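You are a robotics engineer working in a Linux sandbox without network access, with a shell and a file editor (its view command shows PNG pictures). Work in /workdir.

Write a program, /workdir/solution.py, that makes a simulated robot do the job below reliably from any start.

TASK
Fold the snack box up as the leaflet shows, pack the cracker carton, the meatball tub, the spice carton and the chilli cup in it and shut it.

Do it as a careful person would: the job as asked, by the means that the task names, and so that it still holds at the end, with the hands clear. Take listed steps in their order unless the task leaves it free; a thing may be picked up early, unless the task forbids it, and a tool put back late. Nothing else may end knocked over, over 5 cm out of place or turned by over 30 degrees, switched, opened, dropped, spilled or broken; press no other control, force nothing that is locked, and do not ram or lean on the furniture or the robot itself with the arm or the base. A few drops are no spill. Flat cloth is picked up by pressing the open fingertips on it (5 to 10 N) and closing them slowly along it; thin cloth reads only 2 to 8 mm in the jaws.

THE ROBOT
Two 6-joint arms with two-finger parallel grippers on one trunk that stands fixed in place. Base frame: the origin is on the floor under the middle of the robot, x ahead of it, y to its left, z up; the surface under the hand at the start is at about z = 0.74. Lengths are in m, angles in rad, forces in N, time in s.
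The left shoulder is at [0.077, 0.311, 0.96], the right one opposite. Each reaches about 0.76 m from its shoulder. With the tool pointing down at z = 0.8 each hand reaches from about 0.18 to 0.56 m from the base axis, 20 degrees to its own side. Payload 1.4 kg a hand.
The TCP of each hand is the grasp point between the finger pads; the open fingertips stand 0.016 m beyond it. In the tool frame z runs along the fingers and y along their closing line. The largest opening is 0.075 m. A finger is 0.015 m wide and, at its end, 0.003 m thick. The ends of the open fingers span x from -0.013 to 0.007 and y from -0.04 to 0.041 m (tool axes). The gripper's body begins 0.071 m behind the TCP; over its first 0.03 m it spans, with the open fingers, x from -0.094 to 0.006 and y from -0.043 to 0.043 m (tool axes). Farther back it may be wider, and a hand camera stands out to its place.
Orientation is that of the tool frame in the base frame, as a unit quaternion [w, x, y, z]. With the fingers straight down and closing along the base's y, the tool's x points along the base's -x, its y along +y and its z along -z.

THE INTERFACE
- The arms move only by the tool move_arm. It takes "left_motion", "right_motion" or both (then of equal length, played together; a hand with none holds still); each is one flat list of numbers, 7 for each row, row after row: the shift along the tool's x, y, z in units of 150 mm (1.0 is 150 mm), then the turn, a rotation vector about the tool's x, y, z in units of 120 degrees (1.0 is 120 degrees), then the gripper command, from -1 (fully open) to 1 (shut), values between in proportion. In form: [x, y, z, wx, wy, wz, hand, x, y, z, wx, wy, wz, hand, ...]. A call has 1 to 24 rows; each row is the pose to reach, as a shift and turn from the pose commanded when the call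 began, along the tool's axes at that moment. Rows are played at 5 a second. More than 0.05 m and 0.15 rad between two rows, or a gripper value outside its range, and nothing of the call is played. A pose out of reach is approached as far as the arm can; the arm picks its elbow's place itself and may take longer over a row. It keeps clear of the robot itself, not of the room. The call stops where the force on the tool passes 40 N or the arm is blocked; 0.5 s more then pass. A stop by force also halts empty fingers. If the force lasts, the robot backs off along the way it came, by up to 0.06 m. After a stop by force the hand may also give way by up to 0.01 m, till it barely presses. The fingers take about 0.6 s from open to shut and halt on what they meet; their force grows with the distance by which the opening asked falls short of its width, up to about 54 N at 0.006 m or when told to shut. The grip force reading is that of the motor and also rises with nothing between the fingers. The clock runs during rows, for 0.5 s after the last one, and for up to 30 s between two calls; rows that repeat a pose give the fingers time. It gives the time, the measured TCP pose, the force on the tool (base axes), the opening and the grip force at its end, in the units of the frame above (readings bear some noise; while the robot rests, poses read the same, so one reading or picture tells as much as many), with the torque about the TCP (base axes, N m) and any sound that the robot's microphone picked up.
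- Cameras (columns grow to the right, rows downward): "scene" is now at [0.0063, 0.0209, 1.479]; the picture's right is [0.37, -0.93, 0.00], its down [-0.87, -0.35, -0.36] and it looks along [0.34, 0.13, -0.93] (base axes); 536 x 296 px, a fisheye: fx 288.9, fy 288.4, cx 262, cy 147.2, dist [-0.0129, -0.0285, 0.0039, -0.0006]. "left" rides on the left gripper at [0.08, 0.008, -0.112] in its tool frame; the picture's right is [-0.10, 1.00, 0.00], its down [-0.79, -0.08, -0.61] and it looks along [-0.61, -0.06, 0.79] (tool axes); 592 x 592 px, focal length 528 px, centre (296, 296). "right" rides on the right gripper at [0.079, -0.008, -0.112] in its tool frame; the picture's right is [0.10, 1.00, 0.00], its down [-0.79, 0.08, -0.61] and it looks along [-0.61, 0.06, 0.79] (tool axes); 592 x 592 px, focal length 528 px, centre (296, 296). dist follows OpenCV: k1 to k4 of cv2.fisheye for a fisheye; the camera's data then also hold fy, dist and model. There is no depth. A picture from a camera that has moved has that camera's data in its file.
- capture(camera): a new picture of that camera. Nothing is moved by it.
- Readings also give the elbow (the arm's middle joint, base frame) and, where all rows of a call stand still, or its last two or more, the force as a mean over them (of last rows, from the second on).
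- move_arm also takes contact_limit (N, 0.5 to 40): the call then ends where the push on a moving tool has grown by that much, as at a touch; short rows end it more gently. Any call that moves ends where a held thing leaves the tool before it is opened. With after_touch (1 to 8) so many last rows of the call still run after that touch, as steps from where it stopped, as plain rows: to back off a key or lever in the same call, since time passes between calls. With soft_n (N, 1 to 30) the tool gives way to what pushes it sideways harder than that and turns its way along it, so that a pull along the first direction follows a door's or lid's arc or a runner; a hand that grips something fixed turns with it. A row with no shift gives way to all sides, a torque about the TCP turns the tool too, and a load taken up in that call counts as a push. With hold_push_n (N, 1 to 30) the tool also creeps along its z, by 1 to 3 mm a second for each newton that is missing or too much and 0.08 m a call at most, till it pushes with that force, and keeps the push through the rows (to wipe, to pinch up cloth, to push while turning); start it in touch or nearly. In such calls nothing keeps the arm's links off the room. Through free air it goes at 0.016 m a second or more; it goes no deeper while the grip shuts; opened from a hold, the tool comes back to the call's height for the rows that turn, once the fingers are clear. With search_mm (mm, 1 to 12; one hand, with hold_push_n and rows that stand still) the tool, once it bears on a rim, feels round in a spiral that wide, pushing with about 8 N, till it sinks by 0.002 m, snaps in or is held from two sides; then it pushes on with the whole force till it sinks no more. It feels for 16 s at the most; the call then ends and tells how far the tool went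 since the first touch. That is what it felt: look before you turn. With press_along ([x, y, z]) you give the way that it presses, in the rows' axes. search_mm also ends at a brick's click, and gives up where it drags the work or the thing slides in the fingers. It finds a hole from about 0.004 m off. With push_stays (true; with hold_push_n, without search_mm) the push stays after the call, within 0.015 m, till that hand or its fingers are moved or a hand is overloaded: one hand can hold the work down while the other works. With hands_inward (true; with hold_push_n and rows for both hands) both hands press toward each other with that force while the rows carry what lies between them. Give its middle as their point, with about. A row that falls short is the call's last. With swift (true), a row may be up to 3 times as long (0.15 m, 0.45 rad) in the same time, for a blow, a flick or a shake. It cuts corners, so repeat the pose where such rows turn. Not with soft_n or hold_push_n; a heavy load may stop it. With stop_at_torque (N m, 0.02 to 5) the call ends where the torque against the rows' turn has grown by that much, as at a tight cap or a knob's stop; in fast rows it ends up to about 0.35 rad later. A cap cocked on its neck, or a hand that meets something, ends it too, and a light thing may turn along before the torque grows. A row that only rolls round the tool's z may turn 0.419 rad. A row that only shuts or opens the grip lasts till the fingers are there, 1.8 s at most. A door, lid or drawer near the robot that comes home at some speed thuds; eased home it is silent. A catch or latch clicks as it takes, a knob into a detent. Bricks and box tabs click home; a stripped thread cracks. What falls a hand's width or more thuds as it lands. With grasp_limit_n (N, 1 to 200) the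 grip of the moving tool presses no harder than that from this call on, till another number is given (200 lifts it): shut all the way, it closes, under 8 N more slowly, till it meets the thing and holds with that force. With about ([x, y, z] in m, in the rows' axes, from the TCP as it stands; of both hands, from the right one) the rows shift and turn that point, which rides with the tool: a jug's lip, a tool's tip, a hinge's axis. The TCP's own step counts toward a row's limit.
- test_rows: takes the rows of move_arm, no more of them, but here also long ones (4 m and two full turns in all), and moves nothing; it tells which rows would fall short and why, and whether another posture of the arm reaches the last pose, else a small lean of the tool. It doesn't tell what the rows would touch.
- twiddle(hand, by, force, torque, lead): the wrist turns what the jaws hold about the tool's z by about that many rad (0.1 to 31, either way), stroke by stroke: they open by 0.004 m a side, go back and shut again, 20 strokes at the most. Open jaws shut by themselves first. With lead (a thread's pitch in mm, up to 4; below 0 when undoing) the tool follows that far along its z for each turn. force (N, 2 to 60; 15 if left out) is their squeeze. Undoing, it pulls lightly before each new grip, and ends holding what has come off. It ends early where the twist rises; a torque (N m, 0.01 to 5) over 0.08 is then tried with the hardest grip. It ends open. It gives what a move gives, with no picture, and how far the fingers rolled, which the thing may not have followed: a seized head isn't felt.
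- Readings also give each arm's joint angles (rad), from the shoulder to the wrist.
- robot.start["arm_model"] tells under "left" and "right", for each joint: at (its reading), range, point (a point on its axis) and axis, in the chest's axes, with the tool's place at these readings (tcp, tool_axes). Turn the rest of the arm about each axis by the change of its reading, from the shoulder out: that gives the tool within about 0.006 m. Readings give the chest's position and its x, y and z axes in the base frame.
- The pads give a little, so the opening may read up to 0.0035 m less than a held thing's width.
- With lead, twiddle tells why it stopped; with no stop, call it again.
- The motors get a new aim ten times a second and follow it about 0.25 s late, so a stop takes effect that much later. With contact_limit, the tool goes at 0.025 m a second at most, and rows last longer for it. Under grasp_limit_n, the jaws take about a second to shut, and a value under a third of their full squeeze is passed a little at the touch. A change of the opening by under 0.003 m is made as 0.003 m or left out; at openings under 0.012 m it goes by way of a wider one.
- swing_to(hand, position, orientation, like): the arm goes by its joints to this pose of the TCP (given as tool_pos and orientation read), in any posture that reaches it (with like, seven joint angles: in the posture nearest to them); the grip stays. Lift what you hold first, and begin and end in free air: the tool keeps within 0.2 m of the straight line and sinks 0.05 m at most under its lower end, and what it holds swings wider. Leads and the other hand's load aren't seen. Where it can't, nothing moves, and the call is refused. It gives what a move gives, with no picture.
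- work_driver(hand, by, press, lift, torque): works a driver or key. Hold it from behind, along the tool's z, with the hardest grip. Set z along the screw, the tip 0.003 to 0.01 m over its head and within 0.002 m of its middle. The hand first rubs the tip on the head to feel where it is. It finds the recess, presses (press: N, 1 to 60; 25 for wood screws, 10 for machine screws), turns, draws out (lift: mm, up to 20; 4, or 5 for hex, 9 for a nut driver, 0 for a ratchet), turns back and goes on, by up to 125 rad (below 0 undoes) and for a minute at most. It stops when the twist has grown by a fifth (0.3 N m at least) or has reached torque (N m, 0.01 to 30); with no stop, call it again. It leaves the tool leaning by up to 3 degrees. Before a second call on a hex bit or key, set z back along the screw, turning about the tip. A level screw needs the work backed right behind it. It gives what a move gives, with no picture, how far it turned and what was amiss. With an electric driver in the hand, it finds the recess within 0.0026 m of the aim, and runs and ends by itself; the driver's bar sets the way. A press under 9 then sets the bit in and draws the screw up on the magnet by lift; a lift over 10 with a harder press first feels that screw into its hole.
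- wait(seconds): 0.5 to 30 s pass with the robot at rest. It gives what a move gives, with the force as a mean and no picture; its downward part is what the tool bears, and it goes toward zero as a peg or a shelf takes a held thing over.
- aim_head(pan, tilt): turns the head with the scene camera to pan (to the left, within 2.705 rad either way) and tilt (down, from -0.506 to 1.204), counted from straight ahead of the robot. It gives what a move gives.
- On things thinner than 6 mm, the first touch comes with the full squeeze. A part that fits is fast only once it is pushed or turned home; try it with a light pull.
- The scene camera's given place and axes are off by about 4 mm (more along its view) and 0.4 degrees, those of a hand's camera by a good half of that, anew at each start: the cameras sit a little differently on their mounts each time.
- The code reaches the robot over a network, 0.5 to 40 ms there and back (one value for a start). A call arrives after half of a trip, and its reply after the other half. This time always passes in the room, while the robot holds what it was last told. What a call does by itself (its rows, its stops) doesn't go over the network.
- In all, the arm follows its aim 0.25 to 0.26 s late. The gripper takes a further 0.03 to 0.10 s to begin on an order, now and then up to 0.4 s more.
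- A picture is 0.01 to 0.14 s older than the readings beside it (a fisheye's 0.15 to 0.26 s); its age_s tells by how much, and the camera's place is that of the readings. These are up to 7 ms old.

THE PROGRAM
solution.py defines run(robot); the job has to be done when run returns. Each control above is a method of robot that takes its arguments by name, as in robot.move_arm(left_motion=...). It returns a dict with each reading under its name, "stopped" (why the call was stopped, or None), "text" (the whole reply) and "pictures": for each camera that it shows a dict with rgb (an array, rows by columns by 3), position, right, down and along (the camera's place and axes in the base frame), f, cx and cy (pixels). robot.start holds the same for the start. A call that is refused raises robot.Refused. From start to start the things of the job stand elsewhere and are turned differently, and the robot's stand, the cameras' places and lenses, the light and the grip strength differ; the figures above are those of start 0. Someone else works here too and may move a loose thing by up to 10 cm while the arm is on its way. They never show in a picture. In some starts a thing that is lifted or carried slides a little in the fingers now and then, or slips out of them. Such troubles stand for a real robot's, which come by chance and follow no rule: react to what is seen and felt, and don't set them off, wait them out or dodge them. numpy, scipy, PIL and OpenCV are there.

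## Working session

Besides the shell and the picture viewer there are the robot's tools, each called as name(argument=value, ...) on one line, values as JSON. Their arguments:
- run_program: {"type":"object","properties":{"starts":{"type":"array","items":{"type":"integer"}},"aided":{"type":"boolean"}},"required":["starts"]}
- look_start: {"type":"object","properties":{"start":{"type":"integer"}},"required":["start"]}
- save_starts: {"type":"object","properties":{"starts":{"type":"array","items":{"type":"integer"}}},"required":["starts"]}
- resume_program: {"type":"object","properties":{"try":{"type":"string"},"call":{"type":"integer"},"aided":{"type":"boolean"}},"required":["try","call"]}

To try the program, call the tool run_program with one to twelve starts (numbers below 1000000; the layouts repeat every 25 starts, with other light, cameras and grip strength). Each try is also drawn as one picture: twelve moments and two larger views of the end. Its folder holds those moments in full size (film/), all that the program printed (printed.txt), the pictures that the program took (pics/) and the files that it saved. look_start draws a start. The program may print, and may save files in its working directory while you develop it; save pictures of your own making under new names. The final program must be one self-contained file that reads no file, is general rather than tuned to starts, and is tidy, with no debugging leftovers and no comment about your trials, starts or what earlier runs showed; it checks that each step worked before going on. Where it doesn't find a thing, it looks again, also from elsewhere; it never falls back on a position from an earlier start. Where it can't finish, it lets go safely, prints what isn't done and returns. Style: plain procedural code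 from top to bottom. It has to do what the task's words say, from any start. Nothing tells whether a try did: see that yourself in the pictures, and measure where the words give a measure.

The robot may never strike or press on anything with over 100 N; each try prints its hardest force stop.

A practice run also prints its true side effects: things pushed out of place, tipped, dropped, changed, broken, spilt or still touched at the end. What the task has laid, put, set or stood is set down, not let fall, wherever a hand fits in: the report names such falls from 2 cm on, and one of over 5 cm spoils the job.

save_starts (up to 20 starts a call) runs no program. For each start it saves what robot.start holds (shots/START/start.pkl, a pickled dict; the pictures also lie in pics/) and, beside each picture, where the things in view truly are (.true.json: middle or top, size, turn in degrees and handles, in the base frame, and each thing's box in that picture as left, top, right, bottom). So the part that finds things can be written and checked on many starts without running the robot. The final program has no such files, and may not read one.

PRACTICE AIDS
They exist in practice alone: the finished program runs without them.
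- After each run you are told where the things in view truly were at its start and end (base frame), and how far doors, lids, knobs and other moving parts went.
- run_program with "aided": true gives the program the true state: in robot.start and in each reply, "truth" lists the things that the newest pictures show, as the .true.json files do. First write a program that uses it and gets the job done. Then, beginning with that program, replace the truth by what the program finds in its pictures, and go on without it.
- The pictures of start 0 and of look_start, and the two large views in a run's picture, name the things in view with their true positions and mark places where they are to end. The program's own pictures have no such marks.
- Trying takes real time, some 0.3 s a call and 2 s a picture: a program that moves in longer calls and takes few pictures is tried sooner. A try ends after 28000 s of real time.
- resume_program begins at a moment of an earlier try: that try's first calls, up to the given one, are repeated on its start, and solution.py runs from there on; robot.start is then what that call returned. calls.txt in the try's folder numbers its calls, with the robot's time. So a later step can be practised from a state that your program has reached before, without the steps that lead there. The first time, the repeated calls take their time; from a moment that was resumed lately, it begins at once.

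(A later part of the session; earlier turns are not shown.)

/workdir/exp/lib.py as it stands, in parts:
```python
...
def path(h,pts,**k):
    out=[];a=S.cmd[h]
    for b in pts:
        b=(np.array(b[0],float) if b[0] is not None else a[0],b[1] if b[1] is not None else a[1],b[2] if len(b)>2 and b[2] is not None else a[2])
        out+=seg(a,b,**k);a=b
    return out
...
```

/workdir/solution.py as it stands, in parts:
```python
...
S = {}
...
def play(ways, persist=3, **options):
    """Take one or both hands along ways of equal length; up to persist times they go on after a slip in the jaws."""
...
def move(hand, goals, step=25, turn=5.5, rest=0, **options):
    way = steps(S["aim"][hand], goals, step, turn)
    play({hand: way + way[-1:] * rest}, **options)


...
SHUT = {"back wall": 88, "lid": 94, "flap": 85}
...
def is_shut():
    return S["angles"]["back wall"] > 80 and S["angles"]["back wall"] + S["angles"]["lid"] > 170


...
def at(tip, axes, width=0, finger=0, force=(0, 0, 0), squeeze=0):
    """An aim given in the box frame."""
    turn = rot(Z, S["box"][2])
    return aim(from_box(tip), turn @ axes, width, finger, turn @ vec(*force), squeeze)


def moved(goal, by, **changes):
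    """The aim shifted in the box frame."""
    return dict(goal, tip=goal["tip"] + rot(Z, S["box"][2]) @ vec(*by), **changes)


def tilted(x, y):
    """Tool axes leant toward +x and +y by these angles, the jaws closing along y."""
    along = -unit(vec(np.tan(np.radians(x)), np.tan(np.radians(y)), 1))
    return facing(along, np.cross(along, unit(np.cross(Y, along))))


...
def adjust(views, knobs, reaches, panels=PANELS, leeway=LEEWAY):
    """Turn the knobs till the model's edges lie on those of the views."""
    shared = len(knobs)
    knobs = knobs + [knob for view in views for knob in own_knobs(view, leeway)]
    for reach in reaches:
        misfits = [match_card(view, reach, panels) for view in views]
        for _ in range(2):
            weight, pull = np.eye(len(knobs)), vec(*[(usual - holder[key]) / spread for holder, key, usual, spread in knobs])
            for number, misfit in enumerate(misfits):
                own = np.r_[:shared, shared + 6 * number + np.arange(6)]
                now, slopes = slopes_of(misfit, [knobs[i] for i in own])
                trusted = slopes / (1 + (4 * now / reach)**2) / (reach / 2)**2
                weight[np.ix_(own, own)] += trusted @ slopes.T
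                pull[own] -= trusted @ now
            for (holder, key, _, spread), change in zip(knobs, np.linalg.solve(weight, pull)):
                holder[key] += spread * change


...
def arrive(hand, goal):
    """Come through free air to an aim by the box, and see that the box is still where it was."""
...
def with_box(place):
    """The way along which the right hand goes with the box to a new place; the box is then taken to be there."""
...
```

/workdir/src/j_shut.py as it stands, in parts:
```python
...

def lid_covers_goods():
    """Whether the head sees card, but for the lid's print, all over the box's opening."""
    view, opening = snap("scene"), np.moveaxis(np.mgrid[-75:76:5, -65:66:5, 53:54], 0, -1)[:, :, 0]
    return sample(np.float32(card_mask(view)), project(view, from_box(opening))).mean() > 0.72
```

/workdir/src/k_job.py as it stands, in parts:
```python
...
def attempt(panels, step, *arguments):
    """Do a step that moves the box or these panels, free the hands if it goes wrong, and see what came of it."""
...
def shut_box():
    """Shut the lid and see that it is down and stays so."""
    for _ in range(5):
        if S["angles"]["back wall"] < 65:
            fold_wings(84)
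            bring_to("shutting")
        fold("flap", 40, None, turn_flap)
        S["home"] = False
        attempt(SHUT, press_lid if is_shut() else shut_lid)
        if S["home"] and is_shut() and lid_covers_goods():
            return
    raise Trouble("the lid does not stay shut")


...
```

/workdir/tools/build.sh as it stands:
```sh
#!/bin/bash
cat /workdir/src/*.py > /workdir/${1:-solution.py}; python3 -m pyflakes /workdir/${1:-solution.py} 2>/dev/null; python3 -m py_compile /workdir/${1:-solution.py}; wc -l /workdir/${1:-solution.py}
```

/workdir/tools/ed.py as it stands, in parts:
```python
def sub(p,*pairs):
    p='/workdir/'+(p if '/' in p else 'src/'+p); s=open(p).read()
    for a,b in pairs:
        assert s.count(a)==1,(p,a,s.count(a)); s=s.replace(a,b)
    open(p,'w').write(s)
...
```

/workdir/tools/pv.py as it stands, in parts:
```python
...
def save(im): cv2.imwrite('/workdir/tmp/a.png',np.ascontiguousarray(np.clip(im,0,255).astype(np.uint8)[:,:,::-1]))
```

```bash
cd /workdir && grep -n -A4 "^FINGER_BALLS\|^TOP_STEP" solution.py | head -20; cat tools/ed.py; python - <<'EOF'
import re
p='/workdir/src/j_shut.py'; s=open(p).read()
old='def lid_covers_goods():'
new='''def push_onto_table():
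    """Push the shut box by its near side, with both fingertips, till it stands back from the table's edge."""
    goal, x = at((-108, 0, 32), tilted(0, 0), 50), min(S["edge"] + 125, S["things"]["leaflet"][:, 0].min() - 130)
    arrive("right", moved(goal, (-18, 0, 65)))
    move("right", [moved(goal, -18 * X), goal], step=8)
    play(with_box(S["box"] + max(0, x - S["box"][0]) * X))
    move("right", [moved(S["aim"]["right"], (-15, 0, up)) for up in (0, 65)], step=10)


def lid_covers_goods():'''
assert s.count(old)==1; open(p,'w').write(s.replace(old,new))
p='/workdir/src/k_job.py'; s=open(p).read()
old='''    """Shut the lid and see that it is down and stays so."""'''
new='''    """Shut the lid, bring a box that juts out wholly onto the table, and see that the lid is down and stays so."""'''
assert s.count(old)==1; s=s.replace(old,new)
old='''        if S["home"] and is_shut() and lid_covers_goods():'''
new='''        for _ in range(2):
            if S["home"] and is_shut() and S["box"][0] < S["edge"] + 105:
                attempt(SHUT, push_onto_table)
        if S["home"] and is_shut() and lid_covers_goods():'''
assert s.count(old)==1; open(p,'w').write(s.replace(old,new))
EOF
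tools/build.sh tmp/sol_136.py; diff tmp/sol_134.py tmp/sol_136.py; awk 'length>130' tmp/sol_136.py; sed -n 1004,1122p tmp/sol_136.py
```

```text
523:FINGER_BALLS = vec([0, 11, 6], [0, -5, 7], [-13, -5, 7], [-3, -28, 9], [-30, -28, 9],
524-                   [-5, -55, 12], [-30, -55, 12], [-58, -55, 12])  # tool x, z and radius
525-HAND_BALLS = vec(*[[x, y, -88, 22] for x in (-12, -44, -76) for y in (-48, 0, 48)],
526-                 [-44, 0, -125, 38], [-44, 0, -165, 42], [40, 0, -115, 14], [82, 0, -115, 24])
527-BALL_GROUPS = [np.arange(*span) for span in ((0, 8), (8, 16), (16, 27), (27, 29), (29, 32), (31, 37), (35, 38))]
--
716:TOP_STEP = 3
717-TOP_GRID = np.moveaxis(np.mgrid[0:960:TOP_STEP, -840:660:TOP_STEP, 0:1], 0, -1)[:, :, 0].astype(float)
718-
719-
720-# ------------------------------------------------------------------ seeing the box
def sub(p,*pairs):
    p='/workdir/'+(p if '/' in p else 'src/'+p); s=open(p).read()
    for a,b in pairs:
        assert s.count(a)==1,(p,a,s.count(a)); s=s.replace(a,b)
    open(p,'w').write(s)
def between(p,a,b,new):
    p='/workdir/'+(p if '/' in p else 'src/'+p); s=open(p).read(); i=s.index(a); j=s.index(b,i) if b else len(s)
    open(p,'w').write(s[:i]+new+s[j:])
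2360 /workdir/tmp/sol_136.py
2151a2152,2160
> def push_onto_table():
>     """Push the shut box by its near side, with both fingertips, till it stands back from the table's edge."""
>     goal, x = at((-108, 0, 32), tilted(0, 0), 50), min(S["edge"] + 125, S["things"]["leaflet"][:, 0].min() - 130)
>     arrive("right", moved(goal, (-18, 0, 65)))
>     move("right", [moved(goal, -18 * X), goal], step=8)
>     play(with_box(S["box"] + max(0, x - S["box"][0]) * X))
>     move("right", [moved(S["aim"]["right"], (-15, 0, up)) for up in (0, 65)], step=10)
> 
> 
2323c2332
<     """Shut the lid and see that it is down and stays so."""
---
>     """Shut the lid, bring a box that juts out wholly onto the table, and see that the lid is down and stays so."""
2330a2340,2342
>         for _ in range(2):
>             if S["home"] and is_shut() and S["box"][0] < S["edge"] + 105:
>                 attempt(SHUT, push_onto_table)
def agreement(views):
    """How well the views bear the box out; cut edges, which show best, count threefold."""
    found, expected = vec(*support(views)) + 2 * vec(*support(views, RIM_CUT, False))
    return (found - 0.45 * expected) / 3


def place_knobs():
    return [(S["box"], i, S["box"][i], spread) for i, spread in enumerate((15, 15, 8))]


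def doubt(name, doubtful):
    if is_locked(name):
        return 0.3
    return 40 if name in doubtful else 1 if abs(S["angles"][name]) < 3 else 4


def angle_knobs(doubtful):
    return [(S["angles"], name, S["angles"][name], doubt(name, doubtful)) for name in CREASES]


def steady(doubtful):
    """The panels that can be trusted to stand as they are thought to."""
    loose = [*doubtful, "back wall"] if S["angles"]["back wall"] > 5 else doubtful
    return [name for name in PANELS if not any(name in family(other) for other in loose) or is_locked(name)]


def place_box(view, folds, others=()):
    """Find the box in the scene picture; it is folded in one of these ways or, less likely, in one of the others."""
    was, covering, results = S["box"], [], []
    for S["angles"] in others:
        covering.append((search_box(view, was[2] + np.arange(-42, 43, 6), 200)[1], S["angles"]))
    for angles in [*folds, *[angles for _, angles in sorted(covering, key=lambda pair: -pair[0])[:4]]]:
        S["box"], S["angles"] = was, dict(angles)
        S["box"] = search_box(view, was[2] + np.arange(-45, 46, 3), 200)[0]
        view["nudge"][:] = 0
        adjust([view], place_knobs(), (16, 8, 4), steady(["back wall"] * bool(others)))
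        if others:
            adjust([view], [(S["angles"], name, S["angles"][name], 8) for name in SHUT], (20, 12, 6), family("back wall"))
        results.append((agreement([view]) + 5 * (len(results) < len(folds)), S["box"], S["angles"]))
    _, S["box"], S["angles"] = max(results, key=lambda result: result[0])


def remember(view):
    """Keep in mind which of the box's edges the scene picture shows."""
    match_card(view, 3)
    rims, found = view["support"]
    S["seen"] = view["nudge"], np.isin(np.arange(len(RIM)), rims[found])


def find_box(folds, others=()):
    park()
    view = snap("scene")
    place_box(view, folds, others)
    remember(view)
    return view


def choose(views, guesses, spread):
    """Take that of the guessed angles with which the box's edges agree best with the views."""
    usual, worth = dict(S["angles"]), []
    for guess in guesses:
        S["angles"].update(guess)
        worth.append(agreement(views) - 2 * (sum(guess[name] - usual[name] for name in guess) / spread)**2)
    S["angles"].update(guesses[np.argmax(worth)])


def scan(views, name, spread):
    """Try the angles round the supposed one; with the back wall's, also the slopes of the lid."""
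    now, reach = S["angles"][name], min(4 * spread, 24 if name in ("back wall", "lid") else 200)
    step, least = {"back wall": 8, "lid": 2}.get(name, 4), -90 if name == "flap" else -10
    angles = np.unique(np.clip(now + np.arange(-reach, reach + 1, step), least, 116))
    if name == "back wall":
        slopes = S["angles"]["lid"] + now + np.arange(-21, 22, 3)
        choose(views, [{name: angle, "lid": slope - angle} for angle in angles for slope in slopes], spread)
    else:
        choose(views, [{name: angle} for angle in angles], spread)


def fit_box(views, doubtful):
    """Fit the box's place and angles to the views. Tells whether they bear the result out."""
    adjust(views, place_knobs(), (20, 12, 6), steady(doubtful))
    for name in CREASES:
        found, expected = support(views, rims_of(family(name) if name in ("front wall", "lid") else [name]))
        if name in ROLLED:
            if name == "front wall" and not S["seated"] and (set(ROLLED) & set(doubtful) or found < 0.6 * (expected - 4)):
                loose = [(wall, 0) for wall in range(0, 64, 4)] + [(wall, curl) for wall in (45, 52) for curl in range(6, 124, 6)]
                choose(views, [ROLLED] + [{"front wall": wall, **curled(curl)} for wall, curl in loose], 150)
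        elif name in doubtful:
            scan(views, name, 40)
        elif found < 0.7 * (expected - 4) and not is_locked(name):
            scan(views, name, 6)
    adjust(views, place_knobs() + angle_knobs(doubtful), (8, 6, 4, 3))
    found, expected = support(views)
    edges = [support(views, rims_of(family(name)) & RIM_CUT, False) for name in set(doubtful) - set(steady(doubtful))]
    return found > max(8, 0.6 * expected) and (is_shut() or all(seen > max(8, 0.48 * wanted) for seen, wanted in edges))


def measure(views, doubtful, hands):
    """Add views from these hands, one after the other, till they show how the box stands. Tells whether they did."""
    targets = [from_box(on_panel(name, [*np.mean(PANELS[name][3], axis=0), 1])) for name in ["base", *doubtful]]
    for hand in hands:
        swaying = [{"lid": S["angles"]["lid"] + by} for by in (-15, 15) if "lid" not in steady(doubtful)]
        S["things"]["lid"] = np.vstack([card_points(changes) for changes in [{}, *swaying]])
        goals = outlooks(hand, targets, 24, (230, 380))
        more = [snap_from(hand, goal) for goal in telling_views(hand, goals, place_knobs() + angle_knobs(doubtful), 2, 0.7)]
        views += [view for view in more if view]
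        park()
        del S["things"]["lid"]
        if any(more) and fit_box(views, doubtful):
            return True
    return False


def lid_folds():
    """The box as it is thought to be, but with back wall and lid in all the ways in which they may stand."""
    return [{**S["angles"], "back wall": wall, "lid": lid} for wall in (0, 25, 48, 70, 87) for lid in (0, 20, 40, 57, 72, 94)
            if lid < 60 or wall > 60]
```

```bash
cd /workdir && python - <<'EOF'
import sys; sys.path.insert(0,'tools')
from ed import sub
sub('j_shut.py',('at((-108, 0, 32)','at((-112, 0, 34)'),('moved(goal, (-18, 0, 65))','moved(goal, (-16, 0, 65))'),('moved(goal, -18 * X)','moved(goal, -16 * X)'))
EOF
tools/build.sh tmp/sol_136.py; cp tmp/sol_136.py solution.py; awk 'length>130' solution.py
```

```text
2360 /workdir/tmp/sol_136.py
```

run_program(starts=[111,130,133,135,143,146])

```text
start 111: the program ran to its end; ended at 1991 s after 949 calls; force stops 0; side effects: none; picture: runs/136_start111/film.png
truly, at the start (base frame, m): snack box middle [0.398, -0.169, 0.741], turned 176.0 degrees; cracker carton middle [0.569, 0.106, 0.761], turned -114.0 degrees; snack box inside top [0.398, -0.171, 0.743], turned 176.0 degrees; meatball tub middle [0.406, 0.244, 0.762], turned -114.0 degrees; spice carton middle [0.525, 0.191, 0.76], turned -114.0 degrees; chilli cup middle [0.435, 0.149, 0.761], turned -114.0 degrees; snack box right side middle [0.282, -0.161, 0.741], turned to 0.0 degrees (shut 90.0, open 0.0); snack box right front ear middle [0.29, -0.053, 0.741], turned to -0.0 degrees (shut 90.0, open 0.0); snack box front wall middle [0.406, -0.063, 0.741], turned to -0.0 degrees (shut 90.0, open 0.0); snack box wall top middle [0.408, -0.036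, 0.741], turned to -0.0 degrees (shut 90.0, open 0.0); snack box right back ear middle [0.274, -0.266, 0.741], turned to 0.0 degrees (shut 90.0, open 0.0); snack box inner wall middle [0.41, -0.008, 0.741], turned to -0.0 degrees (shut 90.0, open 0.0); snack box back wall middle [0.39, -0.275, 0.741], turned to -0.0 degrees (shut 90.0, open 0.0); goods board middle [0.483, 0.171, 0.746], turned -114.0 degrees; snack box left side middle [0.514, -0.178, 0.741], turned to 0.0 degrees (shut 90.0, open 0.0); snack box left front ear middle [0.521, -0.071, 0.741], turned to -0.0 degrees (shut 90.0, open 0.0)
truly, at the end (base frame, m): snack box middle [0.349, -0.159, 0.741], turned -176.0 degrees; cracker carton middle [0.312, -0.195, 0.755], turned -172.0 degrees; snack box inside top [0.349, -0.161, 0.743], turned -176.0 degrees; meatball tub middle [0.395, -0.2, 0.756], turned -165.0 degrees; spice carton middle [0.391, -0.135, 0.754], turned -176.0 degrees; chilli cup middle [0.313, -0.137, 0.755], turned -162.0 degrees; snack box right back ear middle [0.291, -0.242, 0.766], turned to 89.5 degrees (shut 90.0, open 0.0)
truly, parts that move: snack box right side turns from 90 (shut) to 0 (open) degrees: 0 at the start, 0 to 144.6 on the way, 89.7 at the end; snack box right front ear turns from 90 (shut) to 0 (open) degrees: -0 at the start, -16.5 to 114.4 on the way, 89.6 at the end; snack box front wall turns from 90 (shut) to 0 (open) degrees: -0 at the start, -1.9 to 92 on the way, 89.4 at the end; snack box wall top turns from 90 (shut) to 0 (open) degrees: -0 at the start, -0.3 to 97.2 on the way, 87.9 at the end; snack box right back ear turns from 90 (shut) to 0 (open) degrees: 0 at the start, -16.6 to 172 on the way, 89.5 at the end; snack box inner wall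 turns from 90 (shut) to 0 (open) degrees: -0 at the start, -0.1 to 106.4 on the way, 91.3 at the end; snack box back wall turns from 90 (shut) to 0 (open) degrees: -0 at the start, -2 to 90.5 on the way, 87.6 at the end; snack box left side turns from 90 (shut) to 0 (open) degrees: 0 at the start, 0 to 144.4 on the way, 90.8 at the end
The box is folded, packed and shut.

start 130: the program ran to its end; ended at 2144 s after 1007 calls; force stops 0; side effects: none; picture: runs/136_start130/film.png
truly, at the start (base frame, m): snack box middle [0.527, -0.183, 0.741], turned 151.0 degrees; cracker carton middle [0.509, 0.14, 0.761], turned 173.0 degrees; snack box inside top [0.527, -0.184, 0.743], turned 151.0 degrees; meatball tub middle [0.593, 0.336, 0.762], turned 173.0 degrees; spice carton middle [0.578, 0.207, 0.76], turned 173.0 degrees; chilli cup middle [0.511, 0.281, 0.761], turned 173.0 degrees; snack box right side middle [0.426, -0.127, 0.741], turned to 0.0 degrees (shut 90.0, open 0.0); snack box right back ear middle [0.375, -0.219, 0.741], turned to 0.0 degrees (shut 90.0, open 0.0); snack box right front ear middle [0.478, -0.033, 0.741], turned to -0.0 degrees (shut 90.0, open 0.0); snack box right lid wing middle [0.333, -0.316, 0.741], turned to 0.0 degrees (shut 90.0, open 0.0); snack box back wall middle [0.476, -0.276, 0.741], turned to -0.0 degrees (shut 90.0, open 0.0); snack box front wall middle [0.579, -0.09, 0.741], turned to -0.0 degrees (shut 90.0, open 0.0); snack box wall top middle [0.592, -0.065, 0.741], turned to -0.0 degrees (shut 90.0, open 0.0); snack box lid middle [0.427, -0.364, 0.741], turned to 0.0 degrees (shut 90.0, open 0.0); snack box inner wall middle [0.606, -0.041, 0.741], turned to 0.0 degrees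 (shut 90.0, open 0.0); snack box left side middle [0.629, -0.239, 0.741], turned to 0.0 degrees (shut 90.0, open 0.0)
truly, at the end (base frame, m): snack box middle [0.413, -0.154, 0.741], turned -175.0 degrees; cracker carton middle [0.376, -0.192, 0.755], turned 95.0 degrees; snack box inside top [0.413, -0.156, 0.743], turned -175.0 degrees; meatball tub middle [0.453, -0.189, 0.756], turned 96.0 degrees; spice carton middle [0.449, -0.127, 0.754], turned 96.0 degrees; chilli cup middle [0.371, -0.126, 0.755], turned 66.0 degrees
truly, parts that move: snack box right side turns from 90 (shut) to 0 (open) degrees: 0 at the start, 0 to 142.5 on the way, 89.7 at the end; snack box right back ear turns from 90 (shut) to 0 (open) degrees: 0 at the start, -11.9 to 172 on the way, 89.4 at the end; snack box right front ear turns from 90 (shut) to 0 (open) degrees: -0 at the start, -11.7 to 107.7 on the way, 89.6 at the end; snack box right lid wing turns from 90 (shut) to 0 (open) degrees: 0 at the start, -2.9 to 172 on the way, 90.1 at the end; snack box back wall turns from 90 (shut) to 0 (open) degrees: -0 at the start, -2.3 to 90.5 on the way, 87.6 at the end; snack box front wall turns from 90 (shut) to 0 (open) degrees: -0 at the start, -1.8 to 90.7 on the way, 89.5 at the end; snack box wall top turns from 90 (shut) to 0 (open) degrees: -0 at the start, -0.3 to 97.4 on the way, 82.2 at the end; snack box lid turns from 90 (shut) to 0 (open) degrees: 0 at the start, -0.8 to 94.9 on the way, 94.9 at the end
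The box is folded, packed and shut.

start 133: the program ran to its end; ended at 1931 s after 929 calls; force stops 0; side effects: none; picture: runs/136_start133/film.png
truly, at the start (base frame, m): snack box middle [0.458, -0.253, 0.741], turned -170.0 degrees; cracker carton middle [0.439, 0.182, 0.761], turned 70.0 degrees; snack box inside top [0.458, -0.255, 0.743], turned -170.0 degrees; meatball tub middle [0.611, 0.056, 0.762], turned 70.0 degrees; spice carton middle [0.489, 0.1, 0.76], turned 70.0 degrees; chilli cup middle [0.575, 0.148, 0.761], turned 70.0 degrees; snack box right front ear middle [0.324, -0.168, 0.741], turned to -0.0 degrees (shut 90.0, open 0.0); snack box right side middle [0.343, -0.274, 0.741], turned to 0.0 degrees (shut 90.0, open 0.0); snack box front wall middle [0.439, -0.149, 0.741], turned to -0.0 degrees (shut 90.0, open 0.0); snack box wall top middle [0.434, -0.121, 0.741], turned to -0.0 degrees (shut 90.0, open 0.0); snack box inner wall middle [0.429, -0.094, 0.741], turned to -0.0 degrees (shut 90.0, open 0.0); snack box right back ear middle [0.362, -0.378, 0.741], turned to 0.0 degrees (shut 90.0, open 0.0); snack box back wall middle [0.477, -0.358, 0.741], turned to -0.0 degrees (shut 90.0, open 0.0); snack box left front ear middle [0.553, -0.127, 0.741], turned to -0.0 degrees (shut 90.0, open 0.0); snack box left side middle [0.572, -0.232, 0.741], turned to 0.0 degrees (shut 90.0, open 0.0); snack box right lid wing middle [0.391, -0.479, 0.741], turned to 0.0 degrees (shut 90.0, open 0.0)
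truly, at the end (base frame, m): snack box middle [0.411, -0.162, 0.741], turned -177.0 degrees; cracker carton middle [0.372, -0.196, 0.755], turned 92.0 degrees; snack box inside top [0.412, -0.164, 0.743], turned -177.0 degrees; meatball tub middle [0.45, -0.195, 0.756], turned 21.0 degrees; spice carton middle [0.449, -0.13, 0.754], turned 3.0 degrees; chilli cup middle [0.372, -0.135, 0.755], turned 15.0 degrees
truly, parts that move: snack box right front ear turns from 90 (shut) to 0 (open) degrees: -0 at the start, -12.1 to 115.5 on the way, 89.6 at the end; snack box right side turns from 90 (shut) to 0 (open) degrees: 0 at the start, 0 to 142.6 on the way, 90.2 at the end; snack box front wall turns from 90 (shut) to 0 (open) degrees: -0 at the start, -1.2 to 90.6 on the way, 89.5 at the end; snack box wall top turns from 90 (shut) to 0 (open) degrees: -0 at the start, -0.1 to 97 on the way, 84.2 at the end; snack box inner wall turns from 90 (shut) to 0 (open) degrees: -0 at the start, -0 to 108.8 on the way, 95.1 at the end; snack box right back ear turns from 90 (shut) to 0 (open) degrees: 0 at the start, -12.3 to 172 on the way, 89.5 at the end; snack box back wall turns from 90 (shut) to 0 (open) degrees: -0 at the start, -2.4 to 90.6 on the way, 87.6 at the end; snack box left front ear turns from 90 (shut) to 0 (open) degrees: -0 at the start, -14.3 to 115.2 on the way, 89.6 at the end
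Trying again: the fingertips did not catch the back ear
The box is folded, packed and shut.

start 135: the program ran to its end; ended at 1930 s after 924 calls; force stops 0; side effects: none; picture: runs/136_start135/film.png
truly, at the start (base frame, m): snack box middle [0.435, -0.17, 0.741], turned 175.0 degrees; cracker carton middle [0.682, 0.206, 0.761], turned -81.0 degrees; snack box inside top [0.434, -0.172, 0.743], turned 175.0 degrees; meatball tub middle [0.47, 0.232, 0.762], turned -81.0 degrees; spice carton middle [0.598, 0.253, 0.76], turned -81.0 degrees; chilli cup middle [0.547, 0.168, 0.761], turned -81.0 degrees; snack box right front ear middle [0.329, -0.053, 0.741], turned to -0.0 degrees (shut 90.0, open 0.0); snack box right side middle [0.319, -0.16, 0.741], turned to 0.0 degrees (shut 90.0, open 0.0); snack box front wall middle [0.444, -0.065, 0.741], turned to -0.0 degrees (shut 90.0, open 0.0); snack box wall top middle [0.447, -0.037, 0.741], turned to -0.0 degrees (shut 90.0, open 0.0); snack box right back ear middle [0.309, -0.265, 0.741], turned to 0.0 degrees (shut 90.0, open 0.0); snack box inner wall middle [0.449, -0.009, 0.741], turned to 0.0 degrees (shut 90.0, open 0.0); snack box back wall middle [0.425, -0.276, 0.741], turned to -0.0 degrees (shut 90.0, open 0.0); goods board middle [0.575, 0.213, 0.746], turned -81.0 degrees; snack box left front ear middle [0.56, -0.074, 0.741], turned to -0.0 degrees (shut 90.0, open 0.0); snack box left side middle [0.55, -0.181, 0.741], turned to 0.0 degrees (shut 90.0, open 0.0)
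truly, at the end (base frame, m): snack box middle [0.423, -0.146, 0.741], turned -174.0 degrees; cracker carton middle [0.388, -0.188, 0.755], turned -174.0 degrees; snack box inside top [0.423, -0.148, 0.743], turned -174.0 degrees; meatball tub middle [0.469, -0.185, 0.756], turned 143.0 degrees; spice carton middle [0.465, -0.122, 0.754], turned -169.0 degrees; chilli cup middle [0.386, -0.123, 0.755], turned -143.0 degrees
truly, parts that move: snack box right front ear turns from 90 (shut) to 0 (open) degrees: -0 at the start, -8.4 to 108.9 on the way, 89.6 at the end; snack box right side turns from 90 (shut) to 0 (open) degrees: 0 at the start, 0 to 140.8 on the way, 89.7 at the end; snack box front wall turns from 90 (shut) to 0 (open) degrees: -0 at the start, -1.6 to 90.6 on the way, 89.4 at the end; snack box wall top turns from 90 (shut) to 0 (open) degrees: -0 at the start, -0.1 to 97.2 on the way, 87.9 at the end; snack box right back ear turns from 90 (shut) to 0 (open) degrees: 0 at the start, -8.5 to 172 on the way, 89.4 at the end; snack box inner wall turns from 90 (shut) to 0 (open) degrees: 0 at the start, 0 to 108.8 on the way, 91.3 at the end; snack box back wall turns from 90 (shut) to 0 (open) degrees: -0 at the start, -2.1 to 90.6 on the way, 87.6 at the end; snack box left front ear turns from 90 (shut) to 0 (open) degrees: -0 at the start, -11.8 to 116.3 on the way, 89.6 at the end
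The box is folded, packed and shut.

start 143: the program ran to its end; ended at 2016 s after 959 calls; force stops 0; side effects: none; picture: runs/136_start143/film.png
truly, at the start (base frame, m): snack box middle [0.496, -0.228, 0.741], turned 167.0 degrees; cracker carton middle [0.488, 0.104, 0.761], turned 96.0 degrees; meatball tub middle [0.698, 0.065, 0.762], turned 96.0 degrees; spice carton middle [0.569, 0.052, 0.76], turned 96.0 degrees; chilli cup middle [0.626, 0.133, 0.761], turned 96.0 degrees; snack box right front ear middle [0.406, -0.098, 0.741], turned to -0.0 degrees (shut 90.0, open 0.0); snack box right side middle [0.382, -0.203, 0.741], turned to 0.0 degrees (shut 90.0, open 0.0); snack box right back ear middle [0.36, -0.306, 0.741], turned to 0.0 degrees (shut 90.0, open 0.0); snack box front wall middle [0.519, -0.125, 0.741], turned to -0.0 degrees (shut 90.0, open 0.0); snack box wall top middle [0.525, -0.097, 0.741], turned to -0.0 degrees (shut 90.0, open 0.0); snack box inner wall middle [0.531, -0.071, 0.741], turned to 0.0 degrees (shut 90.0, open 0.0); snack box back wall middle [0.473, -0.332, 0.741], turned to -0.0 degrees (shut 90.0, open 0.0); goods board middle [0.595, 0.089, 0.746], turned 96.0 degrees; snack box right lid wing middle [0.347, -0.411, 0.741], turned to 0.0 degrees (shut 90.0, open 0.0); snack box left front ear middle [0.632, -0.148, 0.741], turned to -0.0 degrees (shut 90.0, open 0.0); snack box left side middle [0.609, -0.253, 0.741], turned to 0.0 degrees (shut 90.0, open 0.0)
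truly, at the end (base frame, m): snack box middle [0.412, -0.144, 0.741], turned -175.0 degrees; cracker carton middle [0.376, -0.185, 0.755], turned 95.0 degrees; snack box inside top [0.412, -0.146, 0.743], turned -175.0 degrees; meatball tub middle [0.455, -0.183, 0.756], turned 74.0 degrees; spice carton middle [0.449, -0.121, 0.754], turned 5.0 degrees; chilli cup middle [0.373, -0.122, 0.755], turned 48.0 degrees
truly, parts that move: snack box right front ear turns from 90 (shut) to 0 (open) degrees: -0 at the start, -14.8 to 114.9 on the way, 89.6 at the end; snack box right side turns from 90 (shut) to 0 (open) degrees: 0 at the start, 0 to 143.9 on the way, 89.7 at the end; snack box right back ear turns from 90 (shut) to 0 (open) degrees: 0 at the start, -14.9 to 172 on the way, 89.4 at the end; snack box front wall turns from 90 (shut) to 0 (open) degrees: -0 at the start, -1.9 to 90.7 on the way, 89.4 at the end; snack box wall top turns from 90 (shut) to 0 (open) degrees: -0 at the start, -0.3 to 97 on the way, 88.1 at the end; snack box inner wall turns from 90 (shut) to 0 (open) degrees: 0 at the start, -0.1 to 108.9 on the way, 91.1 at the end; snack box back wall turns from 90 (shut) to 0 (open) degrees: -0 at the start, -2.1 to 90.5 on the way, 87.6 at the end; snack box right lid wing turns from 90 (shut) to 0 (open) degrees: 0 at the start, 0 to 172 on the way, 89.2 at the end
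Trying again: the jaws did not catch the near side
The box is folded, packed and shut.

start 146: the program ran to its end; ended at 1899 s after 907 calls; force stops 0; side effects: none; picture: runs/136_start146/film.png
truly, at the start (base frame, m): snack box middle [0.438, -0.221, 0.741], turned 169.0 degrees; cracker carton middle [0.441, 0.056, 0.761], turned -162.0 degrees; snack box inside top [0.438, -0.223, 0.743], turned 169.0 degrees; meatball tub middle [0.434, 0.27, 0.762], turned -162.0 degrees; spice carton middle [0.475, 0.146, 0.76], turned -162.0 degrees; chilli cup middle [0.383, 0.185, 0.761], turned -162.0 degrees; snack box right side middle [0.325, -0.198, 0.741], turned to -0.0 degrees (shut 90.0, open 0.0); snack box right front ear middle [0.346, -0.093, 0.741], turned to -0.0 degrees (shut 90.0, open 0.0); snack box front wall middle [0.459, -0.117, 0.741], turned to -0.0 degrees (shut 90.0, open 0.0); snack box right back ear middle [0.304, -0.302, 0.741], turned to 0.0 degrees (shut 90.0, open 0.0); snack box wall top middle [0.465, -0.09, 0.741], turned to -0.0 degrees (shut 90.0, open 0.0); snack box back wall middle [0.417, -0.325, 0.741], turned to -0.0 degrees (shut 90.0, open 0.0); snack box inner wall middle [0.47, -0.063, 0.741], turned to 0.0 degrees (shut 90.0, open 0.0); snack box left side middle [0.552, -0.244, 0.741], turned to 0.0 degrees (shut 90.0, open 0.0); snack box left front ear middle [0.573, -0.139, 0.741], turned to -0.0 degrees (shut 90.0, open 0.0); snack box right lid wing middle [0.293, -0.407, 0.741], turned to 0.0 degrees (shut 90.0, open 0.0)
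truly, at the end (base frame, m): snack box middle [0.423, -0.158, 0.741], turned -177.0 degrees; cracker carton middle [0.385, -0.194, 0.755], turned 94.0 degrees; snack box inside top [0.423, -0.16, 0.743], turned -177.0 degrees; meatball tub middle [0.461, -0.197, 0.756], turned 156.0 degrees; spice carton middle [0.459, -0.131, 0.754], turned 94.0 degrees; chilli cup middle [0.38, -0.128, 0.755], turned 149.0 degrees
truly, parts that move: snack box right side turns from 90 (shut) to 0 (open) degrees: -0 at the start, -0 to 143.5 on the way, 89.7 at the end; snack box right front ear turns from 90 (shut) to 0 (open) degrees: -0 at the start, -13.8 to 106.2 on the way, 89.6 at the end; snack box front wall turns from 90 (shut) to 0 (open) degrees: -0 at the start, -1.9 to 90.9 on the way, 89.4 at the end; snack box right back ear turns from 90 (shut) to 0 (open) degrees: 0 at the start, -14 to 172 on the way, 89.4 at the end; snack box wall top turns from 90 (shut) to 0 (open) degrees: -0 at the start, -0.3 to 97.2 on the way, 83.9 at the end; snack box back wall turns from 90 (shut) to 0 (open) degrees: -0 at the start, -2 to 90.6 on the way, 87.6 at the end; snack box inner wall turns from 90 (shut) to 0 (open) degrees: 0 at the start, -0.1 to 106.4 on the way, 95.2 at the end; snack box left side turns from 90 (shut) to 0 (open) degrees: 0 at the start, 0 to 143.5 on the way, 89.7 at the end
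The box is folded, packed and shut.
```

```bash
cd /workdir; cat > tmp/sheet.py <<'EOF'
from PIL import Image, ImageDraw
import glob, sys
run=sys.argv[1]; ims=[]
for d in sorted(glob.glob(f'runs/{run}_start*')):
    f=sorted(glob.glob(d+'/pics/*scene.png'), key=lambda p:int(p.split('/')[-1].split('_')[0]))[-1]
    im=Image.open(f).convert('RGB'); ImageDraw.Draw(im).text((4,4),d.split('start')[-1],fill=(255,255,0)); ims.append(im)
    print(d, 'recoveries', open(d+'/calls.txt').read().count('swing_to')//2-1, [l[:90] for l in open(d+'/printed.txt').read().splitlines()])
w,h=ims[0].size
sheet=Image.new('RGB',(3*w,(len(ims)+2)//3*h))
for i,im in enumerate(ims): sheet.paste(im.resize((w,h)),((i%3)*w,(i//3)*h))
sheet.save(f'tmp/sheet{run}.png')
EOF
python tmp/sheet.py 136
```

```text
runs/136_start111 recoveries 0 ['The box is folded, packed and shut.']
runs/136_start130 recoveries 0 ['The box is folded, packed and shut.']
runs/136_start133 recoveries 0 ['Trying again: the fingertips did not catch the back ear', 'The box is folded, packed and shut.']
runs/136_start135 recoveries 0 ['The box is folded, packed and shut.']
runs/136_start143 recoveries 1 ['Trying again: the jaws did not catch the near side', 'The box is folded, packed and shut.']
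runs/136_start146 recoveries 0 ['The box is folded, packed and shut.']
```

View /workdir/tmp/sheet136.png

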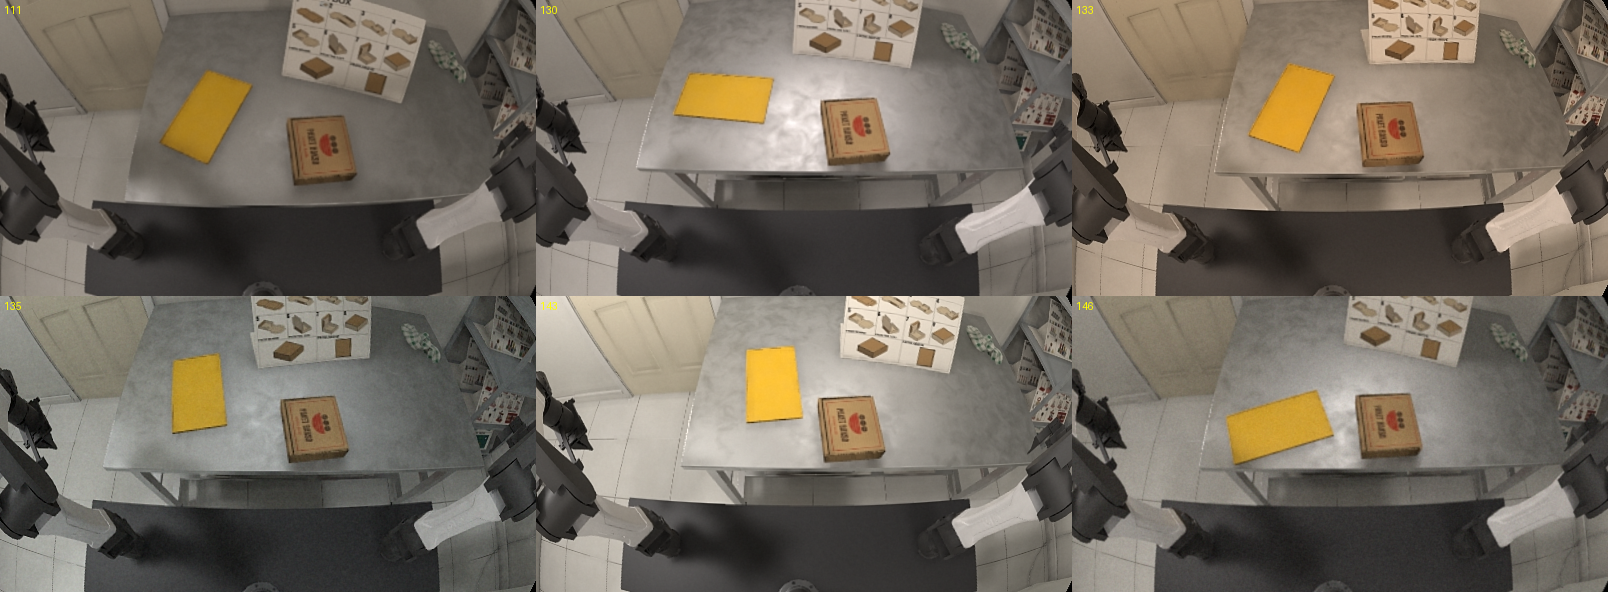

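run_program(starts=[112,113,114,115,116,117,118,119,120,121,122,123])

```text
start 112: the program ran to its end; ended at 2478 s after 1195 calls; force stops 0; side effects: none; picture: runs/137_start112/film.png
truly, at the start (base frame, m): snack box middle [0.384, -0.107, 0.741], turned 177.0 degrees; cracker carton middle [0.383, 0.253, 0.761], turned 102.0 degrees; snack box inside top [0.384, -0.109, 0.743], turned 177.0 degrees; meatball tub middle [0.596, 0.238, 0.762], turned 102.0 degrees; spice carton middle [0.469, 0.211, 0.76], turned 102.0 degrees; chilli cup middle [0.517, 0.298, 0.761], turned 102.0 degrees; snack box right side middle [0.268, -0.101, 0.741], turned to 0.0 degrees (shut 90.0, open 0.0); snack box right front ear middle [0.274, 0.006, 0.741], turned to -0.0 degrees (shut 90.0, open 0.0); goods board middle [0.491, 0.251, 0.746], turned 102.0 degrees; snack box front wall middle [0.39, -0.001, 0.741], turned to -0.0 degrees (shut 90.0, open 0.0); snack box right back ear middle [0.263, -0.207, 0.741], turned to 0.0 degrees (shut 90.0, open 0.0); snack box wall top middle [0.392, 0.027, 0.741], turned to -0.0 degrees (shut 90.0, open 0.0); snack box inner wall middle [0.393, 0.054, 0.741], turned to 0.0 degrees (shut 90.0, open 0.0); snack box back wall middle [0.379, -0.213, 0.741], turned to -0.0 degrees (shut 90.0, open 0.0); snack box left side middle [0.5, -0.113, 0.741], turned to 0.0 degrees (shut 90.0, open 0.0); snack box left front ear middle [0.506, -0.006, 0.741], turned to -0.0 degrees (shut 90.0, open 0.0)
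truly, at the end (base frame, m): snack box middle [0.365, -0.171, 0.741], turned -175.0 degrees; cracker carton middle [0.316, -0.194, 0.755], turned 91.0 degrees; snack box inside top [0.365, -0.173, 0.743], turned -175.0 degrees; meatball tub middle [0.408, -0.211, 0.756], turned -4.0 degrees; spice carton middle [0.404, -0.15, 0.754], turned 95.0 degrees; chilli cup middle [0.322, -0.136, 0.755], turned 22.0 degrees; snack box right back ear middle [0.309, -0.255, 0.765], turned to 89.5 degrees (shut 90.0, open 0.0); goods board middle [0.491, 0.251, 0.746], turned 102.0 degrees; snack box back wall middle [0.372, -0.254, 0.766], turned to 87.6 degrees (shut 90.0, open 0.0)
truly, parts that move: snack box right side turns from 90 (shut) to 0 (open) degrees: 0 at the start, 0 to 141.3 on the way, 91.2 at the end; snack box right front ear turns from 90 (shut) to 0 (open) degrees: -0 at the start, -9.3 to 115.6 on the way, 89.6 at the end; snack box front wall turns from 90 (shut) to 0 (open) degrees: -0 at the start, -0 to 90.7 on the way, 89.4 at the end; snack box right back ear turns from 90 (shut) to 0 (open) degrees: 0 at the start, -9.3 to 172 on the way, 89.5 at the end; snack box wall top turns from 90 (shut) to 0 (open) degrees: -0 at the start, -0.1 to 97.9 on the way, 90 at the end; snack box inner wall turns from 90 (shut) to 0 (open) degrees: 0 at the start, 0 to 106.6 on the way, 89.3 at the end; snack box back wall turns from 90 (shut) to 0 (open) degrees: -0 at the start, -2.2 to 91 on the way, 87.6 at the end; snack box left side turns from 90 (shut) to 0 (open) degrees: 0 at the start, 0 to 143 on the way, 90.5 at the end
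Trying again: the lid does not come down
Trying again: the flap does not go in
Trying again: the flap does not go in
Trying again: the box is not where it was
Trying again: the right arm stopped: out of reach
The box is folded, packed and shut.

start 113: the program ran to its end; ended at 1916 s after 917 calls; force stops 0; side effects: none; picture: runs/137_start113/film.png
truly, at the start (base frame, m): snack box middle [0.393, -0.144, 0.741], turned -154.0 degrees; cracker carton middle [0.358, 0.18, 0.761], turned 125.0 degrees; snack box inside top [0.393, -0.145, 0.743], turned -154.0 degrees; meatball tub middle [0.56, 0.249, 0.762], turned 125.0 degrees; spice carton middle [0.454, 0.174, 0.76], turned 125.0 degrees; chilli cup middle [0.464, 0.273, 0.761], turned 125.0 degrees; snack box inner wall middle [0.321, 0.001, 0.741], turned to 0.0 degrees (shut 90.0, open 0.0); snack box wall top middle [0.333, -0.023, 0.741], turned to -0.0 degrees (shut 90.0, open 0.0); snack box front wall middle [0.346, -0.048, 0.741], turned to -0.0 degrees (shut 90.0, open 0.0); snack box right front ear middle [0.241, -0.098, 0.741], turned to -0.0 degrees (shut 90.0, open 0.0); snack box right side middle [0.288, -0.195, 0.741], turned to 0.0 degrees (shut 90.0, open 0.0); snack box left front ear middle [0.449, 0.004, 0.741], turned to -0.0 degrees (shut 90.0, open 0.0); snack box left side middle [0.497, -0.093, 0.741], turned to 0.0 degrees (shut 90.0, open 0.0); snack box back wall middle [0.439, -0.239, 0.741], turned to -0.0 degrees (shut 90.0, open 0.0); snack box right back ear middle [0.335, -0.29, 0.741], turned to 0.0 degrees (shut 90.0, open 0.0); goods board middle [0.458, 0.22, 0.746], turned 125.0 degrees
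truly, at the end (base frame, m): snack box middle [0.37, -0.159, 0.741], turned -176.0 degrees; cracker carton middle [0.332, -0.193, 0.755], turned 94.0 degrees; snack box inside top [0.371, -0.161, 0.743], turned -176.0 degrees; meatball tub middle [0.407, -0.194, 0.756], turned 61.0 degrees; spice carton middle [0.408, -0.132, 0.754], turned 94.0 degrees; chilli cup middle [0.329, -0.133, 0.755], turned 61.0 degrees; goods board middle [0.458, 0.22, 0.746], turned 125.0 degrees; snack box right back ear middle [0.313, -0.242, 0.766], turned to 89.5 degrees (shut 90.0, open 0.0)
truly, parts that move: snack box inner wall turns from 90 (shut) to 0 (open) degrees: 0 at the start, 0 to 104.9 on the way, 93.5 at the end; snack box wall top turns from 90 (shut) to 0 (open) degrees: -0 at the start, -0.1 to 96.7 on the way, 85.6 at the end; snack box front wall turns from 90 (shut) to 0 (open) degrees: -0 at the start, -1.4 to 90.6 on the way, 89.4 at the end; snack box right front ear turns from 90 (shut) to 0 (open) degrees: -0 at the start, -14.3 to 114.4 on the way, 89.6 at the end; snack box right side turns from 90 (shut) to 0 (open) degrees: 0 at the start, 0 to 143.7 on the way, 89.7 at the end; snack box left front ear turns from 90 (shut) to 0 (open) degrees: -0 at the start, -11.7 to 116 on the way, 89.6 at the end; snack box left side turns from 90 (shut) to 0 (open) degrees: 0 at the start, 0 to 142.6 on the way, 89.7 at the end; snack box back wall turns from 90 (shut) to 0 (open) degrees: -0 at the start, -2.5 to 90.6 on the way, 87.6 at the end
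The box is folded, packed and shut.

start 114: the program ran to its end; ended at 1938 s after 916 calls; force stops 0; side effects: none; picture: runs/137_start114/film.png
truly, at the start (base frame, m): snack box middle [0.461, -0.065, 0.742], turned -166.0 degrees; cracker carton middle [0.386, 0.268, 0.761], turned 76.0 degrees; snack box inside top [0.461, -0.066, 0.743], turned -166.0 degrees; meatball tub middle [0.57, 0.159, 0.763], turned 76.0 degrees; spice carton middle [0.444, 0.191, 0.761], turned 76.0 degrees; chilli cup middle [0.526, 0.247, 0.761], turned 76.0 degrees; snack box right front ear middle [0.322, 0.012, 0.742], turned to -0.0 degrees (shut 90.0, open 0.0); snack box right side middle [0.348, -0.092, 0.742], turned to -0.0 degrees (shut 90.0, open 0.0); snack box front wall middle [0.435, 0.039, 0.742], turned to -0.0 degrees (shut 90.0, open 0.0); snack box wall top middle [0.429, 0.066, 0.742], turned to -0.0 degrees (shut 90.0, open 0.0); snack box right back ear middle [0.373, -0.195, 0.742], turned to 0.0 degrees (shut 90.0, open 0.0); snack box inner wall middle [0.422, 0.092, 0.742], turned to -0.0 degrees (shut 90.0, open 0.0); goods board middle [0.482, 0.217, 0.746], turned 76.0 degrees; snack box back wall middle [0.486, -0.168, 0.742], turned to 0.0 degrees (shut 90.0, open 0.0); snack box left front ear middle [0.548, 0.067, 0.742], turned to 0.0 degrees (shut 90.0, open 0.0); snack box right lid wing middle [0.408, -0.294, 0.742], turned to -0.0 degrees (shut 90.0, open 0.0)
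truly, at the end (base frame, m): snack box middle [0.383, -0.151, 0.741], turned -176.0 degrees; cracker carton middle [0.346, -0.187, 0.755], turned 94.0 degrees; snack box inside top [0.383, -0.153, 0.743], turned -176.0 degrees; meatball tub middle [0.421, -0.19, 0.756], turned 28.0 degrees; spice carton middle [0.419, -0.123, 0.754], turned 4.0 degrees; chilli cup middle [0.342, -0.123, 0.755], turned -2.0 degrees; goods board middle [0.482, 0.217, 0.746], turned 76.0 degrees; snack box right back ear middle [0.324, -0.234, 0.766], turned to 89.5 degrees (shut 90.0, open 0.0)
truly, parts that move: snack box right front ear turns from 90 (shut) to 0 (open) degrees: -0 at the start, -14.4 to 114.3 on the way, 89.6 at the end; snack box right side turns from 90 (shut) to 0 (open) degrees: -0 at the start, -0 to 144 on the way, 89.7 at the end; snack box front wall turns from 90 (shut) to 0 (open) degrees: -0 at the start, -0.6 to 90.6 on the way, 89.4 at the end; snack box wall top turns from 90 (shut) to 0 (open) degrees: -0 at the start, -0.1 to 97.8 on the way, 86.2 at the end; snack box right back ear turns from 90 (shut) to 0 (open) degrees: 0 at the start, -14.5 to 172 on the way, 89.5 at the end; snack box inner wall turns from 90 (shut) to 0 (open) degrees: -0 at the start, -0 to 108.5 on the way, 92.9 at the end; snack box back wall turns from 90 (shut) to 0 (open) degrees: 0 at the start, -1.7 to 90.5 on the way, 87.6 at the end; snack box left front ear turns from 90 (shut) to 0 (open) degrees: 0 at the start, -13.3 to 115.8 on the way, 89.6 at the end
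Trying again: the cracker carton is not where it was
The box is folded, packed and shut.

start 115: the program ran to its end; ended at 1923 s after 936 calls; force stops 0; side effects: none; picture: runs/137_start115/film.png
truly, at the start (base frame, m): snack box middle [0.413, -0.307, 0.741], turned 157.0 degrees; cracker carton middle [0.474, -0.013, 0.761], turned -169.0 degrees; snack box inside top [0.412, -0.308, 0.743], turned 157.0 degrees; meatball tub middle [0.495, 0.199, 0.762], turned -169.0 degrees; spice carton middle [0.519, 0.072, 0.76], turned -169.0 degrees; chilli cup middle [0.433, 0.122, 0.761], turned -169.0 degrees; snack box right front ear middle [0.348, -0.163, 0.741], turned to -0.0 degrees (shut 90.0, open 0.0); snack box right side middle [0.306, -0.262, 0.741], turned to 0.0 degrees (shut 90.0, open 0.0); snack box front wall middle [0.454, -0.209, 0.741], turned to -0.0 degrees (shut 90.0, open 0.0); snack box wall top middle [0.465, -0.183, 0.741], turned to -0.0 degrees (shut 90.0, open 0.0); snack box inner wall middle [0.476, -0.158, 0.741], turned to 0.0 degrees (shut 90.0, open 0.0); snack box right back ear middle [0.265, -0.359, 0.741], turned to 0.0 degrees (shut 90.0, open 0.0); snack box back wall middle [0.372, -0.405, 0.741], turned to -0.0 degrees (shut 90.0, open 0.0); snack box left front ear middle [0.562, -0.253, 0.741], turned to -0.0 degrees (shut 90.0, open 0.0); snack box left side middle [0.52, -0.352, 0.741], turned to 0.0 degrees (shut 90.0, open 0.0); snack box right lid wing middle [0.234, -0.46, 0.741], turned to 0.0 degrees (shut 90.0, open 0.0)
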